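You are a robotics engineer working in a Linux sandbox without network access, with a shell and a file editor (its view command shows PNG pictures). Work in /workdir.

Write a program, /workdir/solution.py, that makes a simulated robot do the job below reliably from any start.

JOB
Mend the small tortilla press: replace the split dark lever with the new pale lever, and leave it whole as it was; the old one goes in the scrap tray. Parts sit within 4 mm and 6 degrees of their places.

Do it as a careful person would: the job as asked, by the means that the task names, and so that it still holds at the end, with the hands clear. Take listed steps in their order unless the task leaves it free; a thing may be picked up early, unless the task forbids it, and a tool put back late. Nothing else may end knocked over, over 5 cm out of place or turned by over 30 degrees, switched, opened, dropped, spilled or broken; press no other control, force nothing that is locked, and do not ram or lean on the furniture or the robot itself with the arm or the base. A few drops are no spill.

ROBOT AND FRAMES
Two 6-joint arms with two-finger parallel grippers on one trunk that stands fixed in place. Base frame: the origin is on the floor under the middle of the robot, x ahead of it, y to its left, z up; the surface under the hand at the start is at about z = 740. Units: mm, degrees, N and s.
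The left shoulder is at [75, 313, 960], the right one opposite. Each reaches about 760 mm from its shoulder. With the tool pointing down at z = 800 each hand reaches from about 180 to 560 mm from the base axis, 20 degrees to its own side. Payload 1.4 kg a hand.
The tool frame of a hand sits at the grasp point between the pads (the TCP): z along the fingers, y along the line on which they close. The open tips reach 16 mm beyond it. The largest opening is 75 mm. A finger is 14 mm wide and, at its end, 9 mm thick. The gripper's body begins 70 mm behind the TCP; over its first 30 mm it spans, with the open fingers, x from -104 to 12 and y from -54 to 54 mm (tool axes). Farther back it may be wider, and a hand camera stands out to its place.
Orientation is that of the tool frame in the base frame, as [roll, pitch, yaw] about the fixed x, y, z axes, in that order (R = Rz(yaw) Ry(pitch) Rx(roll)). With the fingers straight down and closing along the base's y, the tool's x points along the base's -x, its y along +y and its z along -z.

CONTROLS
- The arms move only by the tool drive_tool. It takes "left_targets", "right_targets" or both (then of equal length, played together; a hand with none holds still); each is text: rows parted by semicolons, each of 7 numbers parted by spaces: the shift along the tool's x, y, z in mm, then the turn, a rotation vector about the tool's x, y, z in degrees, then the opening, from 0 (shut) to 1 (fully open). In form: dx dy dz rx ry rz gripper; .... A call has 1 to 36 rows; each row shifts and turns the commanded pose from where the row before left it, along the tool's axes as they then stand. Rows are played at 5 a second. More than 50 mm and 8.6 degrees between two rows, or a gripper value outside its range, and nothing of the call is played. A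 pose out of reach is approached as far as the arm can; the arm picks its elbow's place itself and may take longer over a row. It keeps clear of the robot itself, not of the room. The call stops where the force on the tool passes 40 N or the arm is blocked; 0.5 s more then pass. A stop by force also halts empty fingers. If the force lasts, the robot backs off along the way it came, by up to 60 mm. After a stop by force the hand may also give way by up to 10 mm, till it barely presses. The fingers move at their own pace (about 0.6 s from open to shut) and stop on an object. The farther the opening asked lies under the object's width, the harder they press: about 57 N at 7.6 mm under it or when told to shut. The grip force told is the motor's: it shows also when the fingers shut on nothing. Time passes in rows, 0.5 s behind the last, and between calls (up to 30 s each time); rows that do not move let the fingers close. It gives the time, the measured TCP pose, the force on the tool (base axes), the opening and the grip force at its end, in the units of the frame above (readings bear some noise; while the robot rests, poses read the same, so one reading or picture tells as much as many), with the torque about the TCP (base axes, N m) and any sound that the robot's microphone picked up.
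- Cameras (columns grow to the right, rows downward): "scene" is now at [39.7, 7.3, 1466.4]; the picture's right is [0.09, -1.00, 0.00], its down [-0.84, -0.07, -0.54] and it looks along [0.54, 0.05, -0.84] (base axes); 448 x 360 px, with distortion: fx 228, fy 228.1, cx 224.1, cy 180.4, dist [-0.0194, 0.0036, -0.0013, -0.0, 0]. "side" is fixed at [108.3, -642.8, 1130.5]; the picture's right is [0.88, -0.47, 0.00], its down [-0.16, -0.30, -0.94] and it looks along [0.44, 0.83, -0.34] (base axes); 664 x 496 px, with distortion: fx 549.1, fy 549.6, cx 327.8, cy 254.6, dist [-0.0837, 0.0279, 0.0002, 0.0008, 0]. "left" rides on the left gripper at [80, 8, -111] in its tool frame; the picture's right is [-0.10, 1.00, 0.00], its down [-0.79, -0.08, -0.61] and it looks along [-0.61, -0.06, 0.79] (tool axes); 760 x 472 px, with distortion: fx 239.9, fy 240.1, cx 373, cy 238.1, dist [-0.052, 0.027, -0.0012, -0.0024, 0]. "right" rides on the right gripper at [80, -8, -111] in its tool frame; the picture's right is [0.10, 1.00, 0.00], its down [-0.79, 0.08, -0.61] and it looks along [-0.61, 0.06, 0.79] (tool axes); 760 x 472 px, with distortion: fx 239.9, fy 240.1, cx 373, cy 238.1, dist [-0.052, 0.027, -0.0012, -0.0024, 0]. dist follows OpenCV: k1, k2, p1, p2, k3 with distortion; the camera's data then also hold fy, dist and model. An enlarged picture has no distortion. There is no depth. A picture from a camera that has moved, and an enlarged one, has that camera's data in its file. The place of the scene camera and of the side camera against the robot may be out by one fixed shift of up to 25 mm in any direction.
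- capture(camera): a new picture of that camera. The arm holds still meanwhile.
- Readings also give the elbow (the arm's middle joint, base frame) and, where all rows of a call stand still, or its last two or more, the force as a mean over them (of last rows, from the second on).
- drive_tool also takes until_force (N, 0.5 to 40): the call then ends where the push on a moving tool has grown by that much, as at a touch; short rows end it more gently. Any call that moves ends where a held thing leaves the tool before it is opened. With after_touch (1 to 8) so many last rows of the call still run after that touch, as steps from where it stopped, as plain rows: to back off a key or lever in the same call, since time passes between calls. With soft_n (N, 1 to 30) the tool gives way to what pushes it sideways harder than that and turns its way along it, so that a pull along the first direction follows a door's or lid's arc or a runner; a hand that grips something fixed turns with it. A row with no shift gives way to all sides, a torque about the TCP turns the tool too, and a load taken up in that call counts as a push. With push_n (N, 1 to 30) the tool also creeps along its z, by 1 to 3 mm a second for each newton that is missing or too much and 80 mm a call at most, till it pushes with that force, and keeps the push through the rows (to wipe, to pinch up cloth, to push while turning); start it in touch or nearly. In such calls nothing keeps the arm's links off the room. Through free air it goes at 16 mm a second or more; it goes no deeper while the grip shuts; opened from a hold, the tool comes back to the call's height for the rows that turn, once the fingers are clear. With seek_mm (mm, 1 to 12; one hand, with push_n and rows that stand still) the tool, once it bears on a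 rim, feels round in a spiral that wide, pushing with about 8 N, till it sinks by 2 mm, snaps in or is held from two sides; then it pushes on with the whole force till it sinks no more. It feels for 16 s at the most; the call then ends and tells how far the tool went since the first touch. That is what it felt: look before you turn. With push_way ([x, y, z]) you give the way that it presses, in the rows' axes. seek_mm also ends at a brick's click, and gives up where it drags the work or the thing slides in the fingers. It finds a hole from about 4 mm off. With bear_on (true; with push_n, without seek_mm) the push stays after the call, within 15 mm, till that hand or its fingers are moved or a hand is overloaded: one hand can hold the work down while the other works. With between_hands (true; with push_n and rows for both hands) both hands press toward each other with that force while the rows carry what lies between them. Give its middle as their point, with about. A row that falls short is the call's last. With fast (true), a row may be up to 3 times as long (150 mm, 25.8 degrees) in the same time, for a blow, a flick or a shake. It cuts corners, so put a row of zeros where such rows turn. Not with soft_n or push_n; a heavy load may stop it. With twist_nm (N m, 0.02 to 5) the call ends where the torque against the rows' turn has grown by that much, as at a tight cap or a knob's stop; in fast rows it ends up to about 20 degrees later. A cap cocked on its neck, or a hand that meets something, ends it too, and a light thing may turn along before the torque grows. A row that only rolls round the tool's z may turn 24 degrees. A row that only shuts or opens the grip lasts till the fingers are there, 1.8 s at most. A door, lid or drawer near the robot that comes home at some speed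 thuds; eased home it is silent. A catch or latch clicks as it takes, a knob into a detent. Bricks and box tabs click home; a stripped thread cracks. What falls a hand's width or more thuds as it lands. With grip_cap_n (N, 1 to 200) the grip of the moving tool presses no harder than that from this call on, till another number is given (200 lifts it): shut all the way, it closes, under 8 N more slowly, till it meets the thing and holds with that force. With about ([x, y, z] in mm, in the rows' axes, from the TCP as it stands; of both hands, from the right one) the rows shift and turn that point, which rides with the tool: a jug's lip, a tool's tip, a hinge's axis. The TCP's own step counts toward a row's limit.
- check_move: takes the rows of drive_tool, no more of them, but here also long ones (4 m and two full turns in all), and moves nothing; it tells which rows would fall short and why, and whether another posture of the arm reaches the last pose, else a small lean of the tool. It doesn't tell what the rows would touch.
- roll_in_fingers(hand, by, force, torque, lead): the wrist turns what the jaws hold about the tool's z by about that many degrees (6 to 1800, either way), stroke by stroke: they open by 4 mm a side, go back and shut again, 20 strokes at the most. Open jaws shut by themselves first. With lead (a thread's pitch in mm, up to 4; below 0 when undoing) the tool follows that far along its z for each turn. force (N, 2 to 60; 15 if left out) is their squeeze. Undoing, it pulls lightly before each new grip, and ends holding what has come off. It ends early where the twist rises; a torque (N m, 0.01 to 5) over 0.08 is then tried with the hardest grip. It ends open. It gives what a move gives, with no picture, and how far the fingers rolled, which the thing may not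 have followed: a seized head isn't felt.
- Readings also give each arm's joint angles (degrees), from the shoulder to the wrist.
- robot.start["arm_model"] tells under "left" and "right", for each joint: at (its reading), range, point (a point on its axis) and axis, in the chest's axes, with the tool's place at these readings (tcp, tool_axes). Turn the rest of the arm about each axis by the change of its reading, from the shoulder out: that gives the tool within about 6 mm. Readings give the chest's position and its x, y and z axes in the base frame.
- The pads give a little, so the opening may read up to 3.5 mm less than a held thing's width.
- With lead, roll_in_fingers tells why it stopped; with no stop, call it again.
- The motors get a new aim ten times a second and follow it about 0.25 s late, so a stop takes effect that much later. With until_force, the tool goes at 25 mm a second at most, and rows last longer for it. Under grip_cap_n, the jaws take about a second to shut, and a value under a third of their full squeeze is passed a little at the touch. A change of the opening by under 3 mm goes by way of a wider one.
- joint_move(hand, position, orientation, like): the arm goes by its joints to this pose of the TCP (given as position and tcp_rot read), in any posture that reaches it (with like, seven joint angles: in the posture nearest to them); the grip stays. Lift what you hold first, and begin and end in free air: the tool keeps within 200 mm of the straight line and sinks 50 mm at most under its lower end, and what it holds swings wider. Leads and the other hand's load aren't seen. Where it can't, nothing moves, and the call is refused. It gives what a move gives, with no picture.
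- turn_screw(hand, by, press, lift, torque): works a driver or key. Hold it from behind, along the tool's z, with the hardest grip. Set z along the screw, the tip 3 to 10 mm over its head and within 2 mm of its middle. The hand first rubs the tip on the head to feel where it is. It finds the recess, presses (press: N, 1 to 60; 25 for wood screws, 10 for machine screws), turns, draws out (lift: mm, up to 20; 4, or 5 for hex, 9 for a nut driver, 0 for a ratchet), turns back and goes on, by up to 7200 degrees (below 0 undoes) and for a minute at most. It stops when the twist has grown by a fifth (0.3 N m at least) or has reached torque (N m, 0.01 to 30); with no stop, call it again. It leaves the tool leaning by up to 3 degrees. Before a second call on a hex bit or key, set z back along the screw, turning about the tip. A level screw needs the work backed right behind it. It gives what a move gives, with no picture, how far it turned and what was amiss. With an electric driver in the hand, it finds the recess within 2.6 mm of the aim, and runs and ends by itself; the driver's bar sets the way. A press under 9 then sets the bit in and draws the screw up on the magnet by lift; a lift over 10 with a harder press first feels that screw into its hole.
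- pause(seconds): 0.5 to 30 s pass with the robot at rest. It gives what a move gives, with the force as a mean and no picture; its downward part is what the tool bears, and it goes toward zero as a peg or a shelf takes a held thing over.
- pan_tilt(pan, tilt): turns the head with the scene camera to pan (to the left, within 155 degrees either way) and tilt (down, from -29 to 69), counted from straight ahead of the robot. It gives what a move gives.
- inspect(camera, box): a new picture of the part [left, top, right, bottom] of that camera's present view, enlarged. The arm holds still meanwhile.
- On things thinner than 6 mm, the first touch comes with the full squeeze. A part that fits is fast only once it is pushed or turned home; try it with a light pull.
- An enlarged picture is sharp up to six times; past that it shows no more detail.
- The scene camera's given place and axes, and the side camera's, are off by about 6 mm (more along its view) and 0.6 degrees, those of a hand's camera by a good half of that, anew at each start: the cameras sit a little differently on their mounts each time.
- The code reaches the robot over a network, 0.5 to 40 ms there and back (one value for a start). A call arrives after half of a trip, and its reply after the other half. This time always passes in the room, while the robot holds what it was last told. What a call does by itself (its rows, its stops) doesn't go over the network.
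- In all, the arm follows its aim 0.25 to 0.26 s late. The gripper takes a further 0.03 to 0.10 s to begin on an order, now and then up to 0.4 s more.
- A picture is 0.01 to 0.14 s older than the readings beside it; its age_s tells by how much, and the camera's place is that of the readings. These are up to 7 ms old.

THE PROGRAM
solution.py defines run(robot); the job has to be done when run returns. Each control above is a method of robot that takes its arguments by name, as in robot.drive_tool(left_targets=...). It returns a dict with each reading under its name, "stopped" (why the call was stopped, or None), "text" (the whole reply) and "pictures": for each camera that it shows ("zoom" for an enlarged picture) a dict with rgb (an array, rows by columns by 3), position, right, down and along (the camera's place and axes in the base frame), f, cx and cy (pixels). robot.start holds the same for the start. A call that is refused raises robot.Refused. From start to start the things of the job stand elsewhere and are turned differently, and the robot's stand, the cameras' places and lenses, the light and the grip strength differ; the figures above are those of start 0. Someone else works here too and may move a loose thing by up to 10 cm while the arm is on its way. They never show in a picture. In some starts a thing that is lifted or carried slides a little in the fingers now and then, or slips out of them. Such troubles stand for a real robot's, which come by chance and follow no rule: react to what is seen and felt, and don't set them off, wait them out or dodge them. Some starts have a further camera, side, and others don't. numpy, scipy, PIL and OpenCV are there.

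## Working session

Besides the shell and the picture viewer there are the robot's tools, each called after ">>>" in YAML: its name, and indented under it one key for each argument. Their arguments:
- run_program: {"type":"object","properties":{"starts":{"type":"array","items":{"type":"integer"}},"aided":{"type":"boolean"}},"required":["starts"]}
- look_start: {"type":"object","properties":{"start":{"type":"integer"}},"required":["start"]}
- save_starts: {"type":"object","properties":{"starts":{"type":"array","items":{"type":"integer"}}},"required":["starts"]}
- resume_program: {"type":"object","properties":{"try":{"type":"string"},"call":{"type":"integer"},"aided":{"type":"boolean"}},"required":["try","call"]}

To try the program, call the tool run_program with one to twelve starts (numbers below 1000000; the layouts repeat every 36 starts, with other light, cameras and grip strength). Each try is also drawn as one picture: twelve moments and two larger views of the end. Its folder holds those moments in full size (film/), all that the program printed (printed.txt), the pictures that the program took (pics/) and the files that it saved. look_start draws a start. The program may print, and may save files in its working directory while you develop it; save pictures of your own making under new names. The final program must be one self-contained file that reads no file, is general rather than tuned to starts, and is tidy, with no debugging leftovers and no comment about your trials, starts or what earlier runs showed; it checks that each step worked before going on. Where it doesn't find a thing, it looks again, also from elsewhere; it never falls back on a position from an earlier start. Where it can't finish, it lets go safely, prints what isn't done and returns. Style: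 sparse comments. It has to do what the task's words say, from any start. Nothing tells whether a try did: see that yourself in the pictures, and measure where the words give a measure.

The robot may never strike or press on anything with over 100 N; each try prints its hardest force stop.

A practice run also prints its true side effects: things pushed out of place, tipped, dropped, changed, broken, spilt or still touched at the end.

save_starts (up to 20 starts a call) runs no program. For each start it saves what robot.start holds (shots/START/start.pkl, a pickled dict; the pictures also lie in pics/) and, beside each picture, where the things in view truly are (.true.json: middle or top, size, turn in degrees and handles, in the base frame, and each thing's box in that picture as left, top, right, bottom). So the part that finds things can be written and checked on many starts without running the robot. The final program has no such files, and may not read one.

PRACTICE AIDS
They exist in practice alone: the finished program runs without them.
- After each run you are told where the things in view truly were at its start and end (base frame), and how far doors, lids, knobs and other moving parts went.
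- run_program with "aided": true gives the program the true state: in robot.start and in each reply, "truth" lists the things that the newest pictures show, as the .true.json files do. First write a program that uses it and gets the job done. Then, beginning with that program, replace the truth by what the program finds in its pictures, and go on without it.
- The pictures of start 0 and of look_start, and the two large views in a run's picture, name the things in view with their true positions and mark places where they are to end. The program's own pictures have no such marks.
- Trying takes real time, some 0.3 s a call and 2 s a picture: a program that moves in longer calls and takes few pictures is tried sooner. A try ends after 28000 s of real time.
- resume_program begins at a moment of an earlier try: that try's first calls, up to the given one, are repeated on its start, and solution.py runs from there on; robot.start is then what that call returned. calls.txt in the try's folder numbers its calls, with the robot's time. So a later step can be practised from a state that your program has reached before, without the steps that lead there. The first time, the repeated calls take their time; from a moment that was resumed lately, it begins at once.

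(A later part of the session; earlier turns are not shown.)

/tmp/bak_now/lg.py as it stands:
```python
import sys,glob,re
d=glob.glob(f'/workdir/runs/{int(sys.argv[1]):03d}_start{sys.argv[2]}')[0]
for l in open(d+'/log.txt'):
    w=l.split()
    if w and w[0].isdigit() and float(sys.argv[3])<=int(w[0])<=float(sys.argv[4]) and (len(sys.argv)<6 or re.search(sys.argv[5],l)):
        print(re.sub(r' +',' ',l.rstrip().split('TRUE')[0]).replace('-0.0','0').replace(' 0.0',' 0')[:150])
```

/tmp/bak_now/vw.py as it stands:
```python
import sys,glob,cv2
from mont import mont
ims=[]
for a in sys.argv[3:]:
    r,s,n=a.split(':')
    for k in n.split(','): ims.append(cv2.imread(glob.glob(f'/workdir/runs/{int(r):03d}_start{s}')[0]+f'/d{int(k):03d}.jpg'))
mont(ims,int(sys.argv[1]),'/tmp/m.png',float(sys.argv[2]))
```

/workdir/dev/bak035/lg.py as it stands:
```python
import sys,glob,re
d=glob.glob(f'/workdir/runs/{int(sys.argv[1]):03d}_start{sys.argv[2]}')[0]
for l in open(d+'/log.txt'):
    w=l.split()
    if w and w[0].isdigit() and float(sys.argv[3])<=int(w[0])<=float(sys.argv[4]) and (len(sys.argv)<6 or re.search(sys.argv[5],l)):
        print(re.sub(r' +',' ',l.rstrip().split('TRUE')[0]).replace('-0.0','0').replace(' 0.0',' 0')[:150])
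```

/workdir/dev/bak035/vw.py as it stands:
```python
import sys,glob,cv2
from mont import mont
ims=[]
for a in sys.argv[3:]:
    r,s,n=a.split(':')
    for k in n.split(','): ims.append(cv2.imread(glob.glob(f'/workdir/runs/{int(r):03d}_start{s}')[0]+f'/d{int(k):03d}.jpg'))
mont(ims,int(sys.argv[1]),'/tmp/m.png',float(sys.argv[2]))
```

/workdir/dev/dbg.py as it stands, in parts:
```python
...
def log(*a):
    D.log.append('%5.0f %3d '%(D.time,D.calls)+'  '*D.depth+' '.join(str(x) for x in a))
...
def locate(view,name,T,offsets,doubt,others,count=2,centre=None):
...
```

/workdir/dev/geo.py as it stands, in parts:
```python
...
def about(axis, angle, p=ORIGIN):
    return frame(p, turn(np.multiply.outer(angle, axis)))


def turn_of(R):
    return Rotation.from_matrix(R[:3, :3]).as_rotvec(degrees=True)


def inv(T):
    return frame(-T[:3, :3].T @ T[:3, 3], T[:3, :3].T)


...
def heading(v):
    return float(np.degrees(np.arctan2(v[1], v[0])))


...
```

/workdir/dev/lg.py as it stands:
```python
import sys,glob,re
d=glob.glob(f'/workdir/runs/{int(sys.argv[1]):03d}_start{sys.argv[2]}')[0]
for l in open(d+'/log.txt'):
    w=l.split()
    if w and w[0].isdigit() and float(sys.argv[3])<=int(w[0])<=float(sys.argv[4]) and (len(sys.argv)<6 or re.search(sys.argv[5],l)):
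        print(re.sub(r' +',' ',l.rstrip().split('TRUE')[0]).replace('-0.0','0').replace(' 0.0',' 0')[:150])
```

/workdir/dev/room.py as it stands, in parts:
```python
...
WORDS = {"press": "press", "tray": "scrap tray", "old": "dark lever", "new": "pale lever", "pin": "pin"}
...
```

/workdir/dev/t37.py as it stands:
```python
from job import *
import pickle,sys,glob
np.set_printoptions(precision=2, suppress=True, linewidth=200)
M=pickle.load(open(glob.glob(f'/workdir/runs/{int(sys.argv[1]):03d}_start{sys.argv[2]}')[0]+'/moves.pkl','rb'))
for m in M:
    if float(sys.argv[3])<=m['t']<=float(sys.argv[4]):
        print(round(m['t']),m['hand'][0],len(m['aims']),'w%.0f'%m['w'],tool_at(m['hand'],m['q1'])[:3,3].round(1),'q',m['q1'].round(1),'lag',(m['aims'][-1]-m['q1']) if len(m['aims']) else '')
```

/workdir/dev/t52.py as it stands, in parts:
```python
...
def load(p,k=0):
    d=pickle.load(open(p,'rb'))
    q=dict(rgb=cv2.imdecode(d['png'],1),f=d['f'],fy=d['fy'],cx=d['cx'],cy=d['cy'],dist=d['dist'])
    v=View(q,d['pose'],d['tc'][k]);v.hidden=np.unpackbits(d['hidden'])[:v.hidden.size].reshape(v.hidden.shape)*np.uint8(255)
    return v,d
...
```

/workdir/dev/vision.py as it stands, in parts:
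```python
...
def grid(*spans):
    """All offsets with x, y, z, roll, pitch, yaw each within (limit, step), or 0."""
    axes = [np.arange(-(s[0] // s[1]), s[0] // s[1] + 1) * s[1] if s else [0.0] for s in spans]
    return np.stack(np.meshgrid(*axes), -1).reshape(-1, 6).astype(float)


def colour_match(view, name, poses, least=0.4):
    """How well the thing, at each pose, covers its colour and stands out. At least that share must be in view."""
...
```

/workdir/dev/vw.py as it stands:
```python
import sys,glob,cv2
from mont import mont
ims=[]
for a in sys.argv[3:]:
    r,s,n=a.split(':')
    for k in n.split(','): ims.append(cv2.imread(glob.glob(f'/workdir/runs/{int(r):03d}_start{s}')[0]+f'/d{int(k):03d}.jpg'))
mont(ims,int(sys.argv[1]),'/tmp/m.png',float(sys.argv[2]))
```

>>> run_program:
  starts: [221,222,223,224,225,226,227,228,229,230,231,232]
  aided: true

```text
start 221: the program ran to its end; ended at 430 s after 249 calls; force stops 0; side effects: none; picture: runs/055_start221/film.png
truly, at the start (base frame, mm): small tortilla press middle [525.0, 35.0, 798.0], turned -64.0 degrees; new pale lever middle [562.0, -180.0, 754.0], turned -4.0 degrees; red-knobbed pivot pin middle [465.0, 140.0, 838.0], turned -64.0 degrees; split dark lever middle [531.0, 21.0, 838.0], turned -64.0 degrees; mend tray top [562.0, -300.0, 744.0], turned -90.0 degrees; small tortilla press lid middle [519.0, 42.0, 797.0], turned to -0.0 degrees (shut 0.0, open 105.0); scrap tray middle [562.0, -300.0, 757.0], turned -90.0 degrees
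truly, at the end (base frame, mm): small tortilla press middle [525.0, 35.0, 798.0], turned -64.0 degrees; new pale lever middle [532.0, 21.0, 838.0], turned -65.0 degrees; red-knobbed pivot pin middle [466.0, 140.0, 838.0], turned -64.0 degrees; split dark lever middle [561.0, -298.0, 758.0], turned 0.0 degrees; mend tray top [562.0, -300.0, 744.0], turned -90.0 degrees; scrap tray middle [562.0, -300.0, 757.0], turned -90.0 degrees
truly, parts that move: small tortilla press lid turns from 0 (shut) to 105 (open) degrees: -0 at the start, -0 to -0 on the way, -0 at the end
Done: the pale lever is pinned in the press and the dark one lies in the scrap tray.

start 222: the program ran to its end; ended at 427 s after 227 calls; force stops 0; side effects: none; picture: runs/055_start222/film.png
truly, at the start (base frame, mm): small tortilla press middle [486.0, 176.0, 798.0], turned -93.0 degrees; new pale lever middle [534.0, -15.0, 754.0], turned -2.0 degrees; red-knobbed pivot pin middle [483.0, 297.0, 838.0], turned -93.0 degrees; split dark lever middle [485.0, 161.0, 838.0], turned -93.0 degrees; mend tray top [512.0, -150.0, 744.0], turned -90.0 degrees; small tortilla press lid middle [484.0, 185.0, 797.0], turned to -0.0 degrees (shut 0.0, open 105.0); scrap tray middle [512.0, -150.0, 757.0], turned -90.0 degrees
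truly, at the end (base frame, mm): small tortilla press middle [486.0, 176.0, 798.0], turned -93.0 degrees; new pale lever middle [485.0, 161.0, 838.0], turned -93.0 degrees; red-knobbed pivot pin middle [484.0, 297.0, 838.0], turned -93.0 degrees; split dark lever middle [507.0, -151.0, 758.0], turned 180.0 degrees; mend tray top [512.0, -150.0, 744.0], turned -90.0 degrees; small tortilla press lid middle [484.0, 185.0, 797.0], turned to -0.0 degrees (shut 0.0, open 105.0)
truly, parts that move: small tortilla press lid turns from 0 (shut) to 105 (open) degrees: -0 at the start, -0 to -0 on the way, -0 at the end
t218 seat Setback: the left arm fell short: stopped in row 9 (left hand): the held thing left the tool; the commanded pose is now the measured one.
Done: the pale lever is pinned in the press and the dark one lies in the scrap tray.

start 223: the program ran to its end; ended at 365 s after 202 calls; force stops 0; side effects: none; picture: runs/055_start223/film.png
truly, at the start (base frame, mm): small tortilla press middle [397.0, 4.0, 798.0], turned -104.0 degrees; new pale lever middle [446.0, -202.0, 754.0], turned 4.0 degrees; red-knobbed pivot pin middle [418.0, 123.0, 838.0], turned -104.0 degrees; split dark lever middle [393.0, -11.0, 838.0], turned -104.0 degrees; mend tray top [412.0, -300.0, 744.0], turned -90.0 degrees; scrap tray middle [412.0, -300.0, 757.0], turned -90.0 degrees; small tortilla press lid middle [397.0, 13.0, 797.0], turned to -0.0 degrees (shut 0.0, open 105.0)
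truly, at the end (base frame, mm): small tortilla press middle [397.0, 4.0, 798.0], turned -104.0 degrees; new pale lever middle [394.0, -11.0, 838.0], turned -104.0 degrees; red-knobbed pivot pin middle [419.0, 123.0, 838.0], turned -104.0 degrees; split dark lever middle [411.0, -297.0, 758.0], turned -180.0 degrees; mend tray top [412.0, -300.0, 744.0], turned -90.0 degrees; scrap tray middle [412.0, -300.0, 757.0], turned -90.0 degrees
truly, parts that move: small tortilla press lid turns from 0 (shut) to 105 (open) degrees: -0 at the start, -0 to -0 on the way, -0 at the end
Done: the pale lever is pinned in the press and the dark one lies in the scrap tray.

start 224: the program ran to its end; ended at 435 s after 236 calls; force stops 0; side effects: none; picture: runs/055_start224/film.png
truly, at the start (base frame, mm): small tortilla press middle [518.0, 200.0, 798.0], turned -40.0 degrees; new pale lever middle [505.0, -38.0, 754.0], turned 174.0 degrees; red-knobbed pivot pin middle [421.0, 271.0, 838.0], turned -40.0 degrees; split dark lever middle [530.0, 190.0, 838.0], turned -40.0 degrees; mend tray top [527.0, -172.0, 744.0], turned 82.0 degrees; small tortilla press lid middle [510.0, 203.0, 797.0], turned to -0.0 degrees (shut 0.0, open 105.0); scrap tray middle [527.0, -172.0, 757.0], turned 82.0 degrees
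truly, at the end (base frame, mm): small tortilla press middle [518.0, 200.0, 798.0], turned -40.0 degrees; new pale lever middle [530.0, 190.0, 838.0], turned -40.0 degrees; red-knobbed pivot pin middle [421.0, 271.0, 838.0], turned -40.0 degrees; split dark lever middle [512.0, -176.0, 758.0], turned -7.0 degrees; mend tray top [527.0, -172.0, 744.0], turned 82.0 degrees; small tortilla press lid middle [510.0, 203.0, 797.0], turned to -0.0 degrees (shut 0.0, open 105.0)
truly, parts that move: small tortilla press lid turns from 0 (shut) to 105 (open) degrees: -0 at the start, -0 to -0 on the way, -0 at the end
Done: the pale lever is pinned in the press and the dark one lies in the scrap tray.

start 225: the program ran to its end; ended at 390 s after 219 calls; force stops 0; side effects: none; picture: runs/055_start225/film.png
truly, at the start (base frame, mm): small tortilla press middle [496.0, 57.0, 798.0], turned -80.0 degrees; new pale lever middle [536.0, -139.0, 754.0], turned 4.0 degrees; red-knobbed pivot pin middle [466.0, 174.0, 838.0], turned -80.0 degrees; split dark lever middle [499.0, 42.0, 838.0], turned -80.0 degrees; mend tray top [512.0, -250.0, 744.0], turned -90.0 degrees; scrap tray middle [512.0, -250.0, 757.0], turned -90.0 degrees; small tortilla press lid middle [492.0, 65.0, 797.0], turned to -0.0 degrees (shut 0.0, open 105.0)
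truly, at the end (base frame, mm): small tortilla press middle [496.0, 57.0, 798.0], turned -80.0 degrees; new pale lever middle [499.0, 42.0, 838.0], turned -80.0 degrees; red-knobbed pivot pin middle [466.0, 174.0, 838.0], turned -80.0 degrees; split dark lever middle [504.0, -250.0, 758.0], turned -180.0 degrees; mend tray top [512.0, -250.0, 744.0], turned -90.0 degrees; scrap tray middle [512.0, -250.0, 757.0], turned -90.0 degrees
truly, parts that move: small tortilla press lid turns from 0 (shut) to 105 (open) degrees: -0 at the start, -0 to -0 on the way, -0 at the end
Done: the pale lever is pinned in the press and the dark one lies in the scrap tray.

start 226: the program ran to its end; ended at 390 s after 221 calls; force stops 0; side effects: none; picture: runs/055_start226/film.png
truly, at the start (base frame, mm): small tortilla press middle [561.0, 171.0, 798.0], turned -59.0 degrees; new pale lever middle [500.0, -68.0, 754.0], turned -6.0 degrees; red-knobbed pivot pin middle [493.0, 270.0, 838.0], turned -59.0 degrees; split dark lever middle [569.0, 158.0, 838.0], turned -59.0 degrees; mend tray top [512.0, -200.0, 744.0], turned -90.0 degrees; scrap tray middle [512.0, -200.0, 757.0], turned -90.0 degrees; small tortilla press lid middle [556.0, 177.0, 797.0], turned to -0.0 degrees (shut 0.0, open 105.0)
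truly, at the end (base frame, mm): small tortilla press middle [561.0, 171.0, 798.0], turned -59.0 degrees; new pale lever middle [569.0, 157.0, 838.0], turned -60.0 degrees; red-knobbed pivot pin middle [493.0, 270.0, 838.0], turned -59.0 degrees; split dark lever middle [523.0, -200.0, 758.0], turned 180.0 degrees; mend tray top [512.0, -200.0, 744.0], turned -90.0 degrees; scrap tray middle [512.0, -200.0, 757.0], turned -90.0 degrees
truly, parts that move: small tortilla press lid turns from 0 (shut) to 105 (open) degrees: -0 at the start, -0 to -0 on the way, -0 at the end
Done: the pale lever is pinned in the press and the dark one lies in the scrap tray.

start 227: the program ran to its end; ended at 422 s after 234 calls; force stops 0; side effects: none; picture: runs/055_start227/film.png
truly, at the start (base frame, mm): small tortilla press middle [442.0, 5.0, 798.0], turned -56.0 degrees; new pale lever middle [517.0, -234.0, 754.0], turned 2.0 degrees; red-knobbed pivot pin middle [368.0, 99.0, 838.0], turned -56.0 degrees; split dark lever middle [451.0, -8.0, 838.0], turned -56.0 degrees; mend tray top [462.0, -350.0, 744.0], turned -90.0 degrees; small tortilla press lid middle [436.0, 10.0, 797.0], turned to -0.0 degrees (shut 0.0, open 105.0); scrap tray middle [462.0, -350.0, 757.0], turned -90.0 degrees
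truly, at the end (base frame, mm): small tortilla press middle [442.0, 5.0, 798.0], turned -56.0 degrees; new pale lever middle [451.0, -8.0, 838.0], turned -56.0 degrees; red-knobbed pivot pin middle [368.0, 100.0, 838.0], turned -56.0 degrees; split dark lever middle [466.0, -350.0, 758.0], turned 180.0 degrees; mend tray top [462.0, -350.0, 744.0], turned -90.0 degrees; scrap tray middle [462.0, -350.0, 757.0], turned -90.0 degrees
truly, parts that move: small tortilla press lid turns from 0 (shut) to 105 (open) degrees: -0 at the start, -0 to -0 on the way, -0 at the end
Done: the pale lever is pinned in the press and the dark one lies in the scrap tray.

start 228: the program ran to its end; ended at 439 s after 244 calls; force stops 0; side effects: none; picture: runs/055_start228/film.png
truly, at the start (base frame, mm): small tortilla press middle [369.0, 54.0, 798.0], turned -88.0 degrees; new pale lever middle [418.0, -159.0, 754.0], turned -171.0 degrees; red-knobbed pivot pin middle [358.0, 174.0, 838.0], turned -88.0 degrees; split dark lever middle [370.0, 39.0, 838.0], turned -88.0 degrees; mend tray top [412.0, -300.0, 744.0], turned -90.0 degrees; small tortilla press lid middle [367.0, 62.0, 797.0], turned to -0.0 degrees (shut 0.0, open 105.0); scrap tray middle [412.0, -300.0, 757.0], turned -90.0 degrees
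truly, at the end (base frame, mm): small tortilla press middle [369.0, 54.0, 798.0], turned -88.0 degrees; new pale lever middle [368.0, 39.0, 838.0], turned -89.0 degrees; red-knobbed pivot pin middle [358.0, 174.0, 838.0], turned -88.0 degrees; split dark lever middle [413.0, -301.0, 758.0], turned -180.0 degrees; mend tray top [412.0, -300.0, 744.0], turned -90.0 degrees; scrap tray middle [412.0, -300.0, 757.0], turned -90.0 degrees
truly, parts that move: small tortilla press lid turns from 0 (shut) to 105 (open) degrees: -0 at the start, -0 to -0 on the way, -0 at the end
t155 grasp Setback: the pale lever isn't where it was.
Done: the pale lever is pinned in the press and the dark one lies in the scrap tray.

start 229: the program ran to its end; ended at 399 s after 213 calls; force stops 0; side effects: none; picture: runs/055_start229/film.png
truly, at the start (base frame, mm): small tortilla press middle [537.0, 56.0, 798.0], turned -72.0 degrees; new pale lever middle [511.0, -180.0, 754.0], turned 172.0 degrees; red-knobbed pivot pin middle [492.0, 168.0, 838.0], turned -72.0 degrees; split dark lever middle [542.0, 41.0, 838.0], turned -72.0 degrees; mend tray top [512.0, -300.0, 744.0], turned -90.0 degrees; scrap tray middle [512.0, -300.0, 757.0], turned -90.0 degrees; small tortilla press lid middle [533.0, 63.0, 797.0], turned to -0.0 degrees (shut 0.0, open 105.0)
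truly, at the end (base frame, mm): small tortilla press middle [537.0, 56.0, 798.0], turned -72.0 degrees; new pale lever middle [542.0, 41.0, 838.0], turned -73.0 degrees; red-knobbed pivot pin middle [493.0, 168.0, 838.0], turned -73.0 degrees; split dark lever middle [516.0, -299.0, 758.0], turned -179.0 degrees; mend tray top [512.0, -300.0, 744.0], turned -90.0 degrees; scrap tray middle [512.0, -300.0, 757.0], turned -90.0 degrees
truly, parts that move: small tortilla press lid turns from 0 (shut) to 105 (open) degrees: -0 at the start, -0 to -0 on the way, -0 at the end
Done: the pale lever is pinned in the press and the dark one lies in the scrap tray.

start 230: the program ran to its end; ended at 414 s after 243 calls; force stops 0; side effects: none; picture: runs/055_start230/film.png
truly, at the start (base frame, mm): small tortilla press middle [434.0, 12.0, 798.0], turned -83.0 degrees; new pale lever middle [424.0, -182.0, 754.0], turned -3.0 degrees; red-knobbed pivot pin middle [410.0, 130.0, 838.0], turned -83.0 degrees; split dark lever middle [436.0, -3.0, 838.0], turned -83.0 degrees; mend tray top [412.0, -300.0, 744.0], turned -90.0 degrees; scrap tray middle [412.0, -300.0, 757.0], turned -90.0 degrees; small tortilla press lid middle [431.0, 20.0, 797.0], turned to -0.0 degrees (shut 0.0, open 105.0)
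truly, at the end (base frame, mm): small tortilla press middle [434.0, 12.0, 798.0], turned -83.0 degrees; new pale lever middle [437.0, -3.0, 838.0], turned -83.0 degrees; red-knobbed pivot pin middle [411.0, 130.0, 838.0], turned -82.0 degrees; split dark lever middle [412.0, -299.0, 758.0], turned -180.0 degrees; mend tray top [412.0, -300.0, 744.0], turned -90.0 degrees; scrap tray middle [412.0, -300.0, 757.0], turned -90.0 degrees
truly, parts that move: small tortilla press lid turns from 0 (shut) to 105 (open) degrees: -0 at the start, -0 to -0 on the way, -0 at the end
Done: the pale lever is pinned in the press and the dark one lies in the scrap tray.

start 231: the program ran to its end; ended at 389 s after 209 calls; force stops 0; side effects: none; picture: runs/055_start231/film.png
truly, at the start (base frame, mm): small tortilla press middle [509.0, 171.0, 798.0], turned -112.0 degrees; new pale lever middle [498.0, -50.0, 754.0], turned 5.0 degrees; red-knobbed pivot pin middle [546.0, 285.0, 838.0], turned -112.0 degrees; split dark lever middle [504.0, 156.0, 838.0], turned -112.0 degrees; mend tray top [512.0, -200.0, 744.0], turned -90.0 degrees; small tortilla press lid middle [510.0, 179.0, 797.0], turned to -0.0 degrees (shut 0.0, open 105.0); scrap tray middle [512.0, -200.0, 757.0], turned -90.0 degrees
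truly, at the end (base frame, mm): small tortilla press middle [509.0, 171.0, 798.0], turned -112.0 degrees; new pale lever middle [504.0, 156.0, 838.0], turned -112.0 degrees; red-knobbed pivot pin middle [546.0, 285.0, 838.0], turned -112.0 degrees; split dark lever middle [521.0, -200.0, 758.0], turned 0.0 degrees; mend tray top [512.0, -200.0, 744.0], turned -90.0 degrees
truly, parts that move: small tortilla press lid turns from 0 (shut) to 105 (open) degrees: -0 at the start, -0 to -0 on the way, -0 at the end
Done: the pale lever is pinned in the press and the dark one lies in the scrap tray.

start 232: the program ran to its end; ended at 390 s after 211 calls; force stops 0; side effects: none; picture: runs/055_start232/film.png
truly, at the start (base frame, mm): small tortilla press middle [416.0, 170.0, 798.0], turned -93.0 degrees; new pale lever middle [521.0, -22.0, 754.0], turned -179.0 degrees; red-knobbed pivot pin middle [414.0, 290.0, 838.0], turned -93.0 degrees; split dark lever middle [415.0, 154.0, 838.0], turned -93.0 degrees; mend tray top [462.0, -150.0, 744.0], turned -90.0 degrees; small tortilla press lid middle [414.0, 178.0, 797.0], turned to -0.0 degrees (shut 0.0, open 105.0); scrap tray middle [462.0, -150.0, 757.0], turned -90.0 degrees
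truly, at the end (base frame, mm): small tortilla press middle [416.0, 170.0, 798.0], turned -93.0 degrees; new pale lever middle [415.0, 154.0, 838.0], turned -93.0 degrees; red-knobbed pivot pin middle [414.0, 290.0, 838.0], turned -93.0 degrees; split dark lever middle [472.0, -125.0, 758.0], turned 4.0 degrees; mend tray top [462.0, -150.0, 744.0], turned -90.0 degrees; small tortilla press lid middle [414.0, 178.0, 797.0], turned to -0.0 degrees (shut 0.0, open 105.0)
truly, parts that move: small tortilla press lid turns from 0 (shut) to 105 (open) degrees: -0 at the start, -0 to -0 on the way, -0 at the end
Done: the pale lever is pinned in the press and the dark one lies in the scrap tray.
```

```bash
cd /workdir/dev; python3 lg.py 55 232 0 20 hunt; python3 lg.py 55 232 95 175 'tray|plan|lay|hold|settle|old q'; n=$(python3 lg.py 55 232 95 175 '#.* tray' | awk '{print substr($3,2)}' | uniq | head -2| tr '\n' ',' | sed 's/,$//'); python3 vw.py 2 0.85 55:232:$n
```

```text
 13 7 hunt press [410.8 182.3 797.9] -93.7 [([416.0, 170.0, 798.0], -93.0)]
 13 7 hunt tray [ 467.5 -133.6 773. ] 0 [([462.0, -150.0, 757.0], -90.0)]
 13 7 hunt new [531.5 -8.6 754. ] -179.1 [([521.0, -22.0, 754.0], -179.0)]
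 13 8 hunt new [528.9 -9.2 754. ] -179.2 [([521.0, -22.0, 754.0], -179.0)]
 99 50 #11 old q0.91 c0.45 d -0.2 -0.6 -0.1 0 0 0
 99 50 plan left x 80.0 tw 0 p 30 from [428.4 302.2 837.9] -93 to [ 333.2 -133.7 758. ] 0 scrap
 104 53 #12 old q0.83 c0.64 d 0.1 -0.1 0.1 0 0.1 0.2
 109 56 #13 old q0.83 c0.58 d -0.1 -0.1 0 0 0 0
 111 57 settle 1.5 [-0.5 -1.3 -0.5] F [-3.6, 0, -0.9]
 116 61 settle 0.9 [ 0.5 -0.5 -0.4] F [-2.5, 0.2, -0.2]
 120 64 #14 old q0.85 c0.64 d 0.1 -0.3 0.2 0 0.1 0.1
 120 64 hold [79.2 0.1 8. ] pitch 29.9 w 27.4 on press -0.4 -2.9 38.9 -0.4 -0.1 0.3
 129 66 #15 old q0.92 c0.75 d -0.1 -0.1 -0.5 0 0.2 0
 129 66 hold [79.3 0.1 8.8] pitch 30.1 w 27.4 on press 400.2 -123.0 -29.2 -0.4 1.5 92.7
 129 66 #15 tray q0.80 c0.37 d 10.9 -11.7 0.2 0 -0.1 0
 129 66 lay left
 134 68 #16 old q0.93 c0.82 d 0.3 -0.1 0.2 0.1 0 0
 134 68 hold [78.9 0.2 8.6] pitch 30.2 w 27.4 on press 449.7 -66.5 -42.5 0 1.2 93.0
 141 73 settle 3.3 [-0.8 0.7 -3.1] F [-4.1, 7.5, -0.7]
 146 76 plan right x 120.0 tw 180 p 24 from [663.2 -7.2 754. ] -179 to [541. -20. 754.] 180 relay
```

View /tmp/m.png

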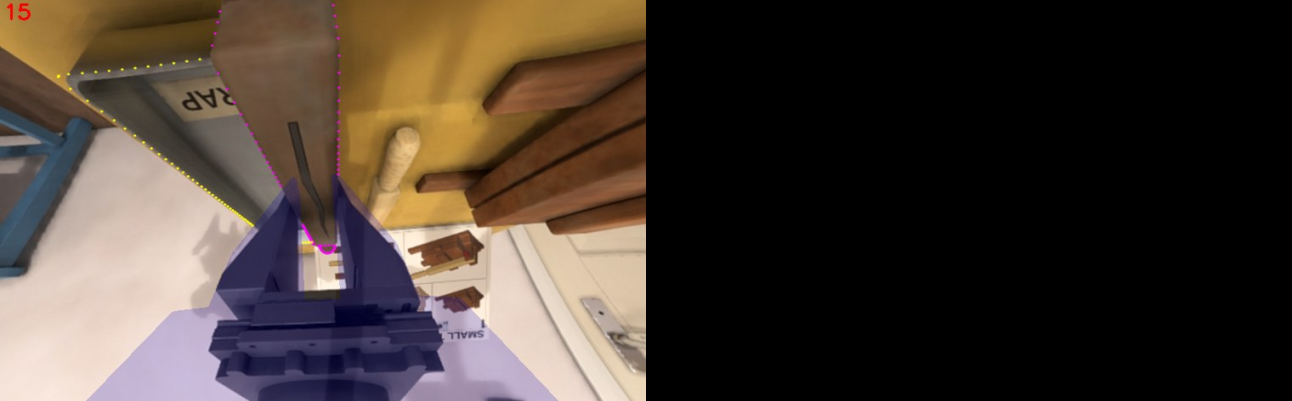

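```bash
cd /workdir/dev; cat > t60.py <<'E'
from t52 import *
def one(a):
    p,k,tr=a
    v,d=load(p,k);T0=d['at']['tray'];o={n:T for n,T in d['at'].items() if n in WORDS};o['old']=d['T']
    T,q=locate(v,'tray',T0,grid((24,2),(15,3),(7,7),0,0,(3,1.5)),[12,12,8,1,1,3],o,3)
    D=inv(T0)@T
    true=(inv(about(Z,tr[5]+90,tr[3:5]+[0]))@about(Z,tr[2],tr[:2]+[0]))
    flip=np.sign(np.cos(np.radians(tr[5]+90-heading(T0[:,0]))))
    return [*D[:3,3],turn_of(D)[2],q,colour_match(v,'tray',T[None])[0],*(flip*true[:2,3]),(turn_of(true)[2]+90)%180-90]
if __name__=='__main__':
    A=[]
    for l in sorted(glob.glob('/workdir/runs/04[5-7]_start*/log.txt')+glob.glob('/workdir/runs/05[4-9]_start*/log.txt')):
        t=open(l).read();m=re.findall(r'tray q[^\n]*\n[^\n]* lay (\w+)\n[^\n]*#(\d+) old',t)
        o=re.findall(r'hunt old .*\[\(\[(.*)\], (.*)\)\]',t);r=re.findall(r'hunt tray .*\[\(\[(.*)\], (.*)\)\]',t)
        if len(m)!=1 or not o: continue
        tr=list(eval(o[-1][0]))[:2]+[float(o[-1][1])]+list(eval(r[-1][0]))[:2]+[float(r[-1][1])]
        A.append((l[:-7]+'d%03d.pkl'%int(m[0][1]),int(m[0][0]=='right'),tr))
    R=np.array(Pool(2).map(one,A))
    np.set_printoptions(precision=2)
    for a,r in zip(A,R):
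        if abs(r[7])>4 or abs(r[1])>5 or r[4]<0.65 or abs(r[6])>12: print(a[0][14:-9],a[1],r)
    print(len(R),'now',R[:,6:].std(0),'after',(R[:,6:]+R[:,[0,1,3]]).std(0))
E
python3 t60.py
```

```text
045_start189 1 [-0.82 -1.64  0.95 -0.2   0.96  0.37  4.    5.    0.  ]
046_start201 1 [ 0.49  5.77 -2.99  0.18  0.98  0.37  3.   -7.    1.  ]
047_start205 0 [  0.34   2.76   0.04  -0.67   0.98   0.47 -12.    -5.     1.  ]
047_start208 1 [ 7.91 -5.12 -4.16  0.04  0.97  0.44 10.    5.    0.  ]
047_start210 0 [  5.43  10.38   9.09  -0.81   0.92   0.52  12.54 -13.45   0.  ]
047_start215 1 [-0.31  4.56  2.55  0.04  0.99  0.41  4.   -6.    0.  ]
055_start224 1 [  4.45   3.38  -4.46  -1.19   0.83   0.46 -14.3   -6.05   1.  ]
055_start232 0 [ 0.28  5.65  4.85 -0.    0.98  0.44 10.   25.    4.  ]
42 now [5.47 5.04 0.82] after [7.01 4.96 0.76]
```

```bash
cd /workdir/dev; python3 - <<'E'
import pickle,glob
last=None
for p in sorted(glob.glob('/workdir/runs/055_start232/d*.pkl'))[13:]:
    t=pickle.load(open(p,'rb'))['truth'];s=(t['split dark lever']['centre'],t['split dark lever']['yaw'],t['scrap tray']['centre'])
    if s!=last: print(p[-8:],s)
    last=s
E
python3 t37.py 55 232 134 147
```

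```text
d014.pkl ([413.0, 155.0, 876.0], -93.0, [462.0, -150.0, 757.0])
d015.pkl ([410.0, -102.0, 802.0], 0.0, [462.0, -150.0, 757.0])
d016.pkl ([463.0, -154.0, 789.0], 0.0, [462.0, -150.0, 757.0])
d017.pkl ([466.0, -155.0, 758.0], 0.0, [462.0, -150.0, 757.0])
d021.pkl ([472.0, -125.0, 758.0], 4.0, [462.0, -150.0, 757.0])
137 l 6 w27 [ 405.8 -159.   769.8] q [-55.8  71.1  41.6  47.7  21.3 -51.3] lag [ 0.62  2.22 -0.32 -1.17  1.4   0.14]
138 l 2 w27 [ 406.  -159.2  770.2] q [-55.8  71.1  41.5  47.7  21.3 -51.3] lag [ 0.18  0.06  1.42 -2.34  0.11  0.81]
139 l 2 w27 [ 406.1 -159.2  770.2] q [-55.8  71.1  41.5  47.7  21.3 -51.2] lag [ 0.14  0.05  2.28 -3.35 -0.01  0.96]
140 l 2 w27 [ 406.3 -159.4  769.5] q [-55.8  70.7  42.5  46.8  21.3 -51.1] lag [ 0.09  0.42  1.45 -2.43 -0.02  0.97]
141 l 1 w27 [ 406.  -159.   769.8] q [-55.8  70.5  42.9  46.6  21.3 -51.1] lag [ 0.08  0.17 -0.33  0.12 -0.05  0.07]
142 l 0 w37 [ 406.  -159.   769.9] q [-55.8  70.5  42.9  46.6  21.3 -51.1] lag 
144 l 0 w54 [ 406.  -159.1  770.7] q [-55.8  70.5  42.7  46.8  21.3 -51.1] lag 
146 l 6 w54 [ 408.6 -162.9  824.3] q [-55.8  67.2  37.3  53.9  21.3 -51. ] lag [-0.   -2.61 -0.97  0.95 -0.   -0.02]
```

>>> run_program:
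  starts: [233,234,235,236,237,238,239,240,241,242,243,244]
  aided: true

```text
start 233: the program ran to its end; ended at 384 s after 220 calls; force stops 0; side effects: none; picture: runs/056_start233/film.png
truly, at the start (base frame, mm): small tortilla press middle [472.0, 144.0, 798.0], turned -78.0 degrees; new pale lever middle [475.0, -75.0, 754.0], turned -8.0 degrees; red-knobbed pivot pin middle [439.0, 259.0, 838.0], turned -78.0 degrees; split dark lever middle [475.0, 129.0, 838.0], turned -78.0 degrees; mend tray top [512.0, -200.0, 744.0], turned -90.0 degrees; scrap tray middle [512.0, -200.0, 757.0], turned -90.0 degrees; small tortilla press lid middle [468.0, 151.0, 797.0], turned to -0.0 degrees (shut 0.0, open 105.0)
truly, at the end (base frame, mm): small tortilla press middle [472.0, 144.0, 798.0], turned -78.0 degrees; new pale lever middle [476.0, 129.0, 838.0], turned -78.0 degrees; red-knobbed pivot pin middle [440.0, 260.0, 838.0], turned -78.0 degrees; split dark lever middle [514.0, -202.0, 758.0], turned 0.0 degrees; mend tray top [512.0, -200.0, 744.0], turned -90.0 degrees; small tortilla press lid middle [468.0, 151.0, 797.0], turned to -0.0 degrees (shut 0.0, open 105.0)
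truly, parts that move: small tortilla press lid turns from 0 (shut) to 105 (open) degrees: -0 at the start, -0 to -0 on the way, -0 at the end
Done: the pale lever is pinned in the press and the dark one lies in the scrap tray.

start 234: the program ran to its end; ended at 606 s after 336 calls; force stops 0; side effects: none; picture: runs/056_start234/film.png
truly, at the start (base frame, mm): small tortilla press middle [533.0, 69.0, 798.0], turned -50.0 degrees; new pale lever middle [547.0, -141.0, 754.0], turned 6.0 degrees; red-knobbed pivot pin middle [449.0, 155.0, 838.0], turned -50.0 degrees; split dark lever middle [543.0, 57.0, 838.0], turned -50.0 degrees; mend tray top [512.0, -250.0, 744.0], turned -90.0 degrees; small tortilla press lid middle [526.0, 74.0, 797.0], turned to -0.0 degrees (shut 0.0, open 105.0); scrap tray middle [512.0, -250.0, 757.0], turned -90.0 degrees
truly, at the end (base frame, mm): small tortilla press middle [533.0, 69.0, 798.0], turned -50.0 degrees; new pale lever middle [542.0, 57.0, 838.0], turned -50.0 degrees; red-knobbed pivot pin middle [449.0, 155.0, 838.0], turned -50.0 degrees; split dark lever middle [505.0, -249.0, 758.0], turned -179.0 degrees; mend tray top [512.0, -250.0, 744.0], turned -90.0 degrees; scrap tray middle [512.0, -250.0, 757.0], turned -90.0 degrees
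truly, parts that move: small tortilla press lid turns from 0 (shut) to 105 (open) degrees: -0 at the start, -0 to -0 on the way, -0 at the end
t168 scrap Setback: the right arm fell short: stopped in row 8 (right hand): the held thing left the tool; the commanded pose is now the measured one.
t327 seat Setback: the left arm fell short: stopped in row 9 (left hand): the held thing left the tool; the commanded pose is now the measured one.
Done: the pale lever is pinned in the press and the dark one lies in the scrap tray.

start 235: the program ran to its end; ended at 420 s after 235 calls; force stops 0; side effects: none; picture: runs/056_start235/film.png
truly, at the start (base frame, mm): small tortilla press middle [438.0, 68.0, 798.0], turned -84.0 degrees; new pale lever middle [252.0, -33.0, 754.0], turned -74.0 degrees; red-knobbed pivot pin middle [416.0, 187.0, 838.0], turned -84.0 degrees; split dark lever middle [439.0, 53.0, 838.0], turned -84.0 degrees; mend tray top [362.0, -300.0, 744.0], turned -90.0 degrees; small tortilla press lid middle [435.0, 76.0, 797.0], turned to -0.0 degrees (shut 0.0, open 105.0); scrap tray middle [362.0, -300.0, 757.0], turned -90.0 degrees; leaflet middle [672.0, 2.0, 873.0], turned -85.0 degrees
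truly, at the end (base frame, mm): small tortilla press middle [438.0, 68.0, 798.0], turned -84.0 degrees; new pale lever middle [440.0, 53.0, 838.0], turned -84.0 degrees; red-knobbed pivot pin middle [416.0, 187.0, 838.0], turned -84.0 degrees; split dark lever middle [365.0, -301.0, 758.0], turned -180.0 degrees; mend tray top [362.0, -300.0, 744.0], turned -90.0 degrees; scrap tray middle [362.0, -300.0, 757.0], turned -90.0 degrees
truly, parts that move: small tortilla press lid turns from 0 (shut) to 105 (open) degrees: -0 at the start, -0 to -0 on the way, -0 at the end
Done: the pale lever is pinned in the press and the dark one lies in the scrap tray.

start 236: the program ran to its end; ended at 398 s after 202 calls; force stops 0; side effects: none; picture: runs/056_start236/film.png
truly, at the start (base frame, mm): small tortilla press middle [371.0, 204.0, 798.0], turned -147.0 degrees; new pale lever middle [397.0, -60.0, 754.0], turned -9.0 degrees; red-knobbed pivot pin middle [467.0, 276.0, 838.0], turned -147.0 degrees; split dark lever middle [358.0, 195.0, 838.0], turned -147.0 degrees; mend tray top [362.0, -200.0, 744.0], turned -90.0 degrees; scrap tray middle [362.0, -200.0, 757.0], turned -90.0 degrees; small tortilla press lid middle [376.0, 210.0, 797.0], turned to -0.0 degrees (shut 0.0, open 105.0)
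truly, at the end (base frame, mm): small tortilla press middle [371.0, 204.0, 798.0], turned -147.0 degrees; new pale lever middle [357.0, 196.0, 838.0], turned -148.0 degrees; red-knobbed pivot pin middle [467.0, 275.0, 838.0], turned -147.0 degrees; split dark lever middle [360.0, -200.0, 758.0], turned 180.0 degrees; mend tray top [362.0, -200.0, 744.0], turned -90.0 degrees; small tortilla press lid middle [376.0, 210.0, 797.0], turned to -0.0 degrees (shut 0.0, open 105.0); scrap tray middle [362.0, -200.0, 757.0], turned -90.0 degrees
truly, parts that move: small tortilla press lid turns from 0 (shut) to 105 (open) degrees: -0 at the start, -0 to -0 on the way, -0 at the end
Done: the pale lever is pinned in the press and the dark one lies in the scrap tray.

start 237: the program ran to its end; ended at 412 s after 215 calls; force stops 0; side effects: none; picture: runs/056_start237/film.png
truly, at the start (base frame, mm): small tortilla press middle [501.0, 98.0, 798.0], turned -42.0 degrees; new pale lever middle [513.0, -103.0, 754.0], turned 0.0 degrees; red-knobbed pivot pin middle [406.0, 173.0, 838.0], turned -42.0 degrees; split dark lever middle [512.0, 88.0, 838.0], turned -42.0 degrees; mend tray top [462.0, -250.0, 744.0], turned -90.0 degrees; small tortilla press lid middle [493.0, 102.0, 797.0], turned to -0.0 degrees (shut 0.0, open 105.0); scrap tray middle [462.0, -250.0, 757.0], turned -90.0 degrees
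truly, at the end (base frame, mm): small tortilla press middle [501.0, 98.0, 798.0], turned -42.0 degrees; new pale lever middle [512.0, 88.0, 838.0], turned -43.0 degrees; red-knobbed pivot pin middle [406.0, 173.0, 838.0], turned -42.0 degrees; split dark lever middle [464.0, -250.0, 758.0], turned -179.0 degrees; mend tray top [462.0, -250.0, 744.0], turned -90.0 degrees; scrap tray middle [462.0, -250.0, 757.0], turned -90.0 degrees
truly, parts that move: small tortilla press lid turns from 0 (shut) to 105 (open) degrees: -0 at the start, -0 to -0 on the way, -0 at the end
t197 grasp Setback: the pale lever isn't where it was.
Done: the pale lever is pinned in the press and the dark one lies in the scrap tray.

start 238: the program ran to its end; ended at 408 s after 221 calls; force stops 0; side effects: none; picture: runs/056_start238/film.png
truly, at the start (base frame, mm): small tortilla press middle [519.0, 76.0, 798.0], turned -124.0 degrees; new pale lever middle [540.0, -161.0, 754.0], turned 2.0 degrees; red-knobbed pivot pin middle [579.0, 180.0, 838.0], turned -124.0 degrees; split dark lever middle [510.0, 63.0, 838.0], turned -124.0 degrees; scrap tray middle [512.0, -250.0, 757.0], turned -90.0 degrees; small tortilla press lid middle [522.0, 83.0, 797.0], turned to -0.0 degrees (shut 0.0, open 105.0)
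truly, at the end (base frame, mm): small tortilla press middle [495.0, 89.0, 798.0], turned -125.0 degrees; new pale lever middle [485.0, 77.0, 838.0], turned -126.0 degrees; red-knobbed pivot pin middle [557.0, 192.0, 838.0], turned -125.0 degrees; split dark lever middle [514.0, -249.0, 758.0], turned 179.0 degrees; mend tray top [512.0, -248.0, 744.0], turned -90.0 degrees; scrap tray middle [512.0, -248.0, 757.0], turned -90.0 degrees
truly, parts that move: small tortilla press lid turns from 0 (shut) to 105 (open) degrees: -0 at the start, -0 to 1.4 on the way, -0 at the end
Done: the pale lever is pinned in the press and the dark one lies in the scrap tray.

start 239: the program ran to its end; ended at 327 s after 187 calls; force stops 0; side effects: none; picture: runs/056_start239/film.png
truly, at the start (base frame, mm): small tortilla press middle [525.0, 213.0, 798.0], turned -84.0 degrees; new pale lever middle [434.0, -43.0, 754.0], turned 0.0 degrees; red-knobbed pivot pin middle [504.0, 331.0, 838.0], turned -84.0 degrees; split dark lever middle [526.0, 197.0, 838.0], turned -84.0 degrees; mend tray top [462.0, -150.0, 744.0], turned -90.0 degrees; scrap tray middle [462.0, -150.0, 757.0], turned -90.0 degrees; small tortilla press lid middle [522.0, 220.0, 797.0], turned to -0.0 degrees (shut 0.0, open 105.0)
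truly, at the end (base frame, mm): small tortilla press middle [525.0, 213.0, 798.0], turned -84.0 degrees; new pale lever middle [526.0, 197.0, 838.0], turned -85.0 degrees; red-knobbed pivot pin middle [504.0, 331.0, 838.0], turned -84.0 degrees; split dark lever middle [466.0, -151.0, 758.0], turned 0.0 degrees; mend tray top [462.0, -150.0, 744.0], turned -90.0 degrees; small tortilla press lid middle [522.0, 220.0, 797.0], turned to -0.0 degrees (shut 0.0, open 105.0); scrap tray middle [462.0, -150.0, 757.0], turned -90.0 degrees
truly, parts that move: small tortilla press lid turns from 0 (shut) to 105 (open) degrees: -0 at the start, -0 to -0 on the way, -0 at the end
Done: the pale lever is pinned in the press and the dark one lies in the scrap tray.

start 240: the program ran to its end; ended at 564 s after 297 calls; force stops 0; side effects: none; picture: runs/056_start240/film.png
truly, at the start (base frame, mm): small tortilla press middle [558.0, 182.0, 798.0], turned -101.0 degrees; new pale lever middle [506.0, -64.0, 754.0], turned 170.0 degrees; red-knobbed pivot pin middle [574.0, 301.0, 838.0], turned -101.0 degrees; split dark lever middle [555.0, 167.0, 838.0], turned -101.0 degrees; mend tray top [512.0, -200.0, 744.0], turned -90.0 degrees; scrap tray middle [512.0, -200.0, 757.0], turned -90.0 degrees; small tortilla press lid middle [558.0, 190.0, 797.0], turned to -0.0 degrees (shut 0.0, open 105.0)
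truly, at the end (base frame, mm): small tortilla press middle [534.0, 187.0, 798.0], turned -101.0 degrees; new pale lever middle [531.0, 172.0, 838.0], turned -102.0 degrees; red-knobbed pivot pin middle [549.0, 306.0, 838.0], turned -101.0 degrees; split dark lever middle [519.0, -197.0, 758.0], turned -180.0 degrees; mend tray top [512.0, -200.0, 744.0], turned -90.0 degrees; scrap tray middle [512.0, -200.0, 757.0], turned -90.0 degrees
truly, parts that move: small tortilla press lid turns from 0 (shut) to 105 (open) degrees: -0 at the start, -0 to 1.3 on the way, -0 at the end
t174 grasp Setback: the dark lever isn't where it was.
Done: the pale lever is pinned in the press and the dark one lies in the scrap tray.

start 241: the program ran to its end; ended at 367 s after 220 calls; force stops 0; side effects: none; picture: runs/056_start241/film.png
truly, at the start (base frame, mm): small tortilla press middle [519.0, 202.0, 798.0], turned -60.0 degrees; new pale lever middle [469.0, -42.0, 754.0], turned -7.0 degrees; red-knobbed pivot pin middle [451.0, 301.0, 838.0], turned -60.0 degrees; split dark lever middle [527.0, 188.0, 838.0], turned -60.0 degrees; mend tray top [512.0, -150.0, 744.0], turned -90.0 degrees; small tortilla press lid middle [513.0, 208.0, 797.0], turned to -0.0 degrees (shut 0.0, open 105.0); scrap tray middle [512.0, -150.0, 757.0], turned -90.0 degrees
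truly, at the end (base frame, mm): small tortilla press middle [519.0, 202.0, 798.0], turned -60.0 degrees; new pale lever middle [527.0, 188.0, 838.0], turned -60.0 degrees; red-knobbed pivot pin middle [451.0, 301.0, 838.0], turned -60.0 degrees; split dark lever middle [520.0, -155.0, 758.0], turned -3.0 degrees; mend tray top [512.0, -150.0, 744.0], turned -90.0 degrees; small tortilla press lid middle [513.0, 208.0, 797.0], turned to -0.0 degrees (shut 0.0, open 105.0)
truly, parts that move: small tortilla press lid turns from 0 (shut) to 105 (open) degrees: -0 at the start, -0 to -0 on the way, -0 at the end
Done: the pale lever is pinned in the press and the dark one lies in the scrap tray.

start 242: the program ran to its end; ended at 498 s after 279 calls; force stops 0; side effects: none; picture: runs/056_start242/film.png
truly, at the start (base frame, mm): small tortilla press middle [392.0, 113.0, 798.0], turned -138.0 degrees; new pale lever middle [399.0, -107.0, 754.0], turned -1.0 degrees; red-knobbed pivot pin middle [476.0, 199.0, 838.0], turned -138.0 degrees; split dark lever middle [381.0, 102.0, 838.0], turned -138.0 degrees; mend tray top [412.0, -200.0, 744.0], turned -90.0 degrees; small tortilla press lid middle [397.0, 119.0, 797.0], turned to -0.0 degrees (shut 0.0, open 105.0); scrap tray middle [412.0, -200.0, 757.0], turned -90.0 degrees
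truly, at the end (base frame, mm): small tortilla press middle [392.0, 113.0, 798.0], turned -138.0 degrees; new pale lever middle [380.0, 103.0, 838.0], turned -139.0 degrees; red-knobbed pivot pin middle [476.0, 199.0, 838.0], turned -138.0 degrees; split dark lever middle [412.0, -197.0, 758.0], turned 180.0 degrees; mend tray top [412.0, -198.0, 744.0], turned -90.0 degrees; scrap tray middle [412.0, -198.0, 757.0], turned -90.0 degrees; small tortilla press lid middle [397.0, 119.0, 797.0], turned to -0.0 degrees (shut 0.0, open 105.0)
truly, parts that move: small tortilla press lid turns from 0 (shut) to 105 (open) degrees: -0 at the start, -0 to -0 on the way, -0 at the end
t241 lift Setback: the pale lever doesn't come up.
Done: the pale lever is pinned in the press and the dark one lies in the scrap tray.

start 243: the program ran to its end; ended at 422 s after 237 calls; force stops 0; side effects: none; picture: runs/056_start243/film.png
truly, at the start (base frame, mm): small tortilla press middle [519.0, 181.0, 798.0], turned -83.0 degrees; new pale lever middle [434.0, -73.0, 754.0], turned -1.0 degrees; red-knobbed pivot pin middle [497.0, 299.0, 838.0], turned -83.0 degrees; split dark lever middle [521.0, 165.0, 838.0], turned -83.0 degrees; mend tray top [462.0, -200.0, 744.0], turned -90.0 degrees; small tortilla press lid middle [516.0, 189.0, 797.0], turned to -0.0 degrees (shut 0.0, open 105.0); scrap tray middle [462.0, -200.0, 757.0], turned -90.0 degrees
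truly, at the end (base frame, mm): small tortilla press middle [519.0, 181.0, 798.0], turned -83.0 degrees; new pale lever middle [521.0, 165.0, 838.0], turned -83.0 degrees; red-knobbed pivot pin middle [498.0, 299.0, 838.0], turned -84.0 degrees; split dark lever middle [461.0, -202.0, 758.0], turned 180.0 degrees; mend tray top [462.0, -200.0, 744.0], turned -90.0 degrees; scrap tray middle [462.0, -200.0, 757.0], turned -90.0 degrees; small tortilla press lid middle [516.0, 189.0, 797.0], turned to -0.0 degrees (shut 0.0, open 105.0)
truly, parts that move: small tortilla press lid turns from 0 (shut) to 105 (open) degrees: -0 at the start, -0 to -0 on the way, -0 at the end
Done: the pale lever is pinned in the press and the dark one lies in the scrap tray.

start 244: the program ran to its end; ended at 546 s after 298 calls; force stops 0; side effects: none; picture: runs/056_start244/film.png
truly, at the start (base frame, mm): small tortilla press middle [479.0, 64.0, 798.0], turned -73.0 degrees; new pale lever middle [546.0, -175.0, 754.0], turned -2.0 degrees; red-knobbed pivot pin middle [436.0, 176.0, 838.0], turned -73.0 degrees; split dark lever middle [483.0, 49.0, 838.0], turned -73.0 degrees; mend tray top [512.0, -300.0, 744.0], turned -90.0 degrees; small tortilla press lid middle [475.0, 71.0, 797.0], turned to -0.0 degrees (shut 0.0, open 105.0); scrap tray middle [512.0, -300.0, 757.0], turned -90.0 degrees
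truly, at the end (base frame, mm): small tortilla press middle [479.0, 64.0, 798.0], turned -73.0 degrees; new pale lever middle [483.0, 49.0, 838.0], turned -73.0 degrees; red-knobbed pivot pin middle [436.0, 176.0, 838.0], turned -73.0 degrees; split dark lever middle [514.0, -300.0, 758.0], turned 180.0 degrees; mend tray top [512.0, -300.0, 744.0], turned -90.0 degrees; scrap tray middle [512.0, -300.0, 757.0], turned -90.0 degrees
truly, parts that move: small tortilla press lid turns from 0 (shut) to 105 (open) degrees: -0 at the start, -0 to -0 on the way, -0 at the end
t248 grasp Setback: the pale lever isn't where it was.
Done: the pale lever is pinned in the press and the dark one lies in the scrap tray.
```

```bash
cd /workdir/dev; cat mk.sh; wc -l *.py | tail -100 | sort -n | tail -20; ls /workdir
```

```text
cd /workdir/dev; python3 build.py geo.py kin.py shapes.py vision.py arm.py room.py plan.py job.py $@ && cd .. && python3 -c "import solution"
    33 t46.py
    35 t11.py
    37 e2.py
    37 t32.py
    37 t52.py
    38 t56.py
    43 kin.py
    45 e5.py
    46 t31.py
    47 kin1.py
    51 model0.py
    58 geo.py
    85 vis0.py
   125 shapes.py
   172 room.py
   251 plan.py
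   288 vision.py
   580 job.py
  1637 final044.py
  5346 total
dev
pics
runs
shots
solution.py
start0
```

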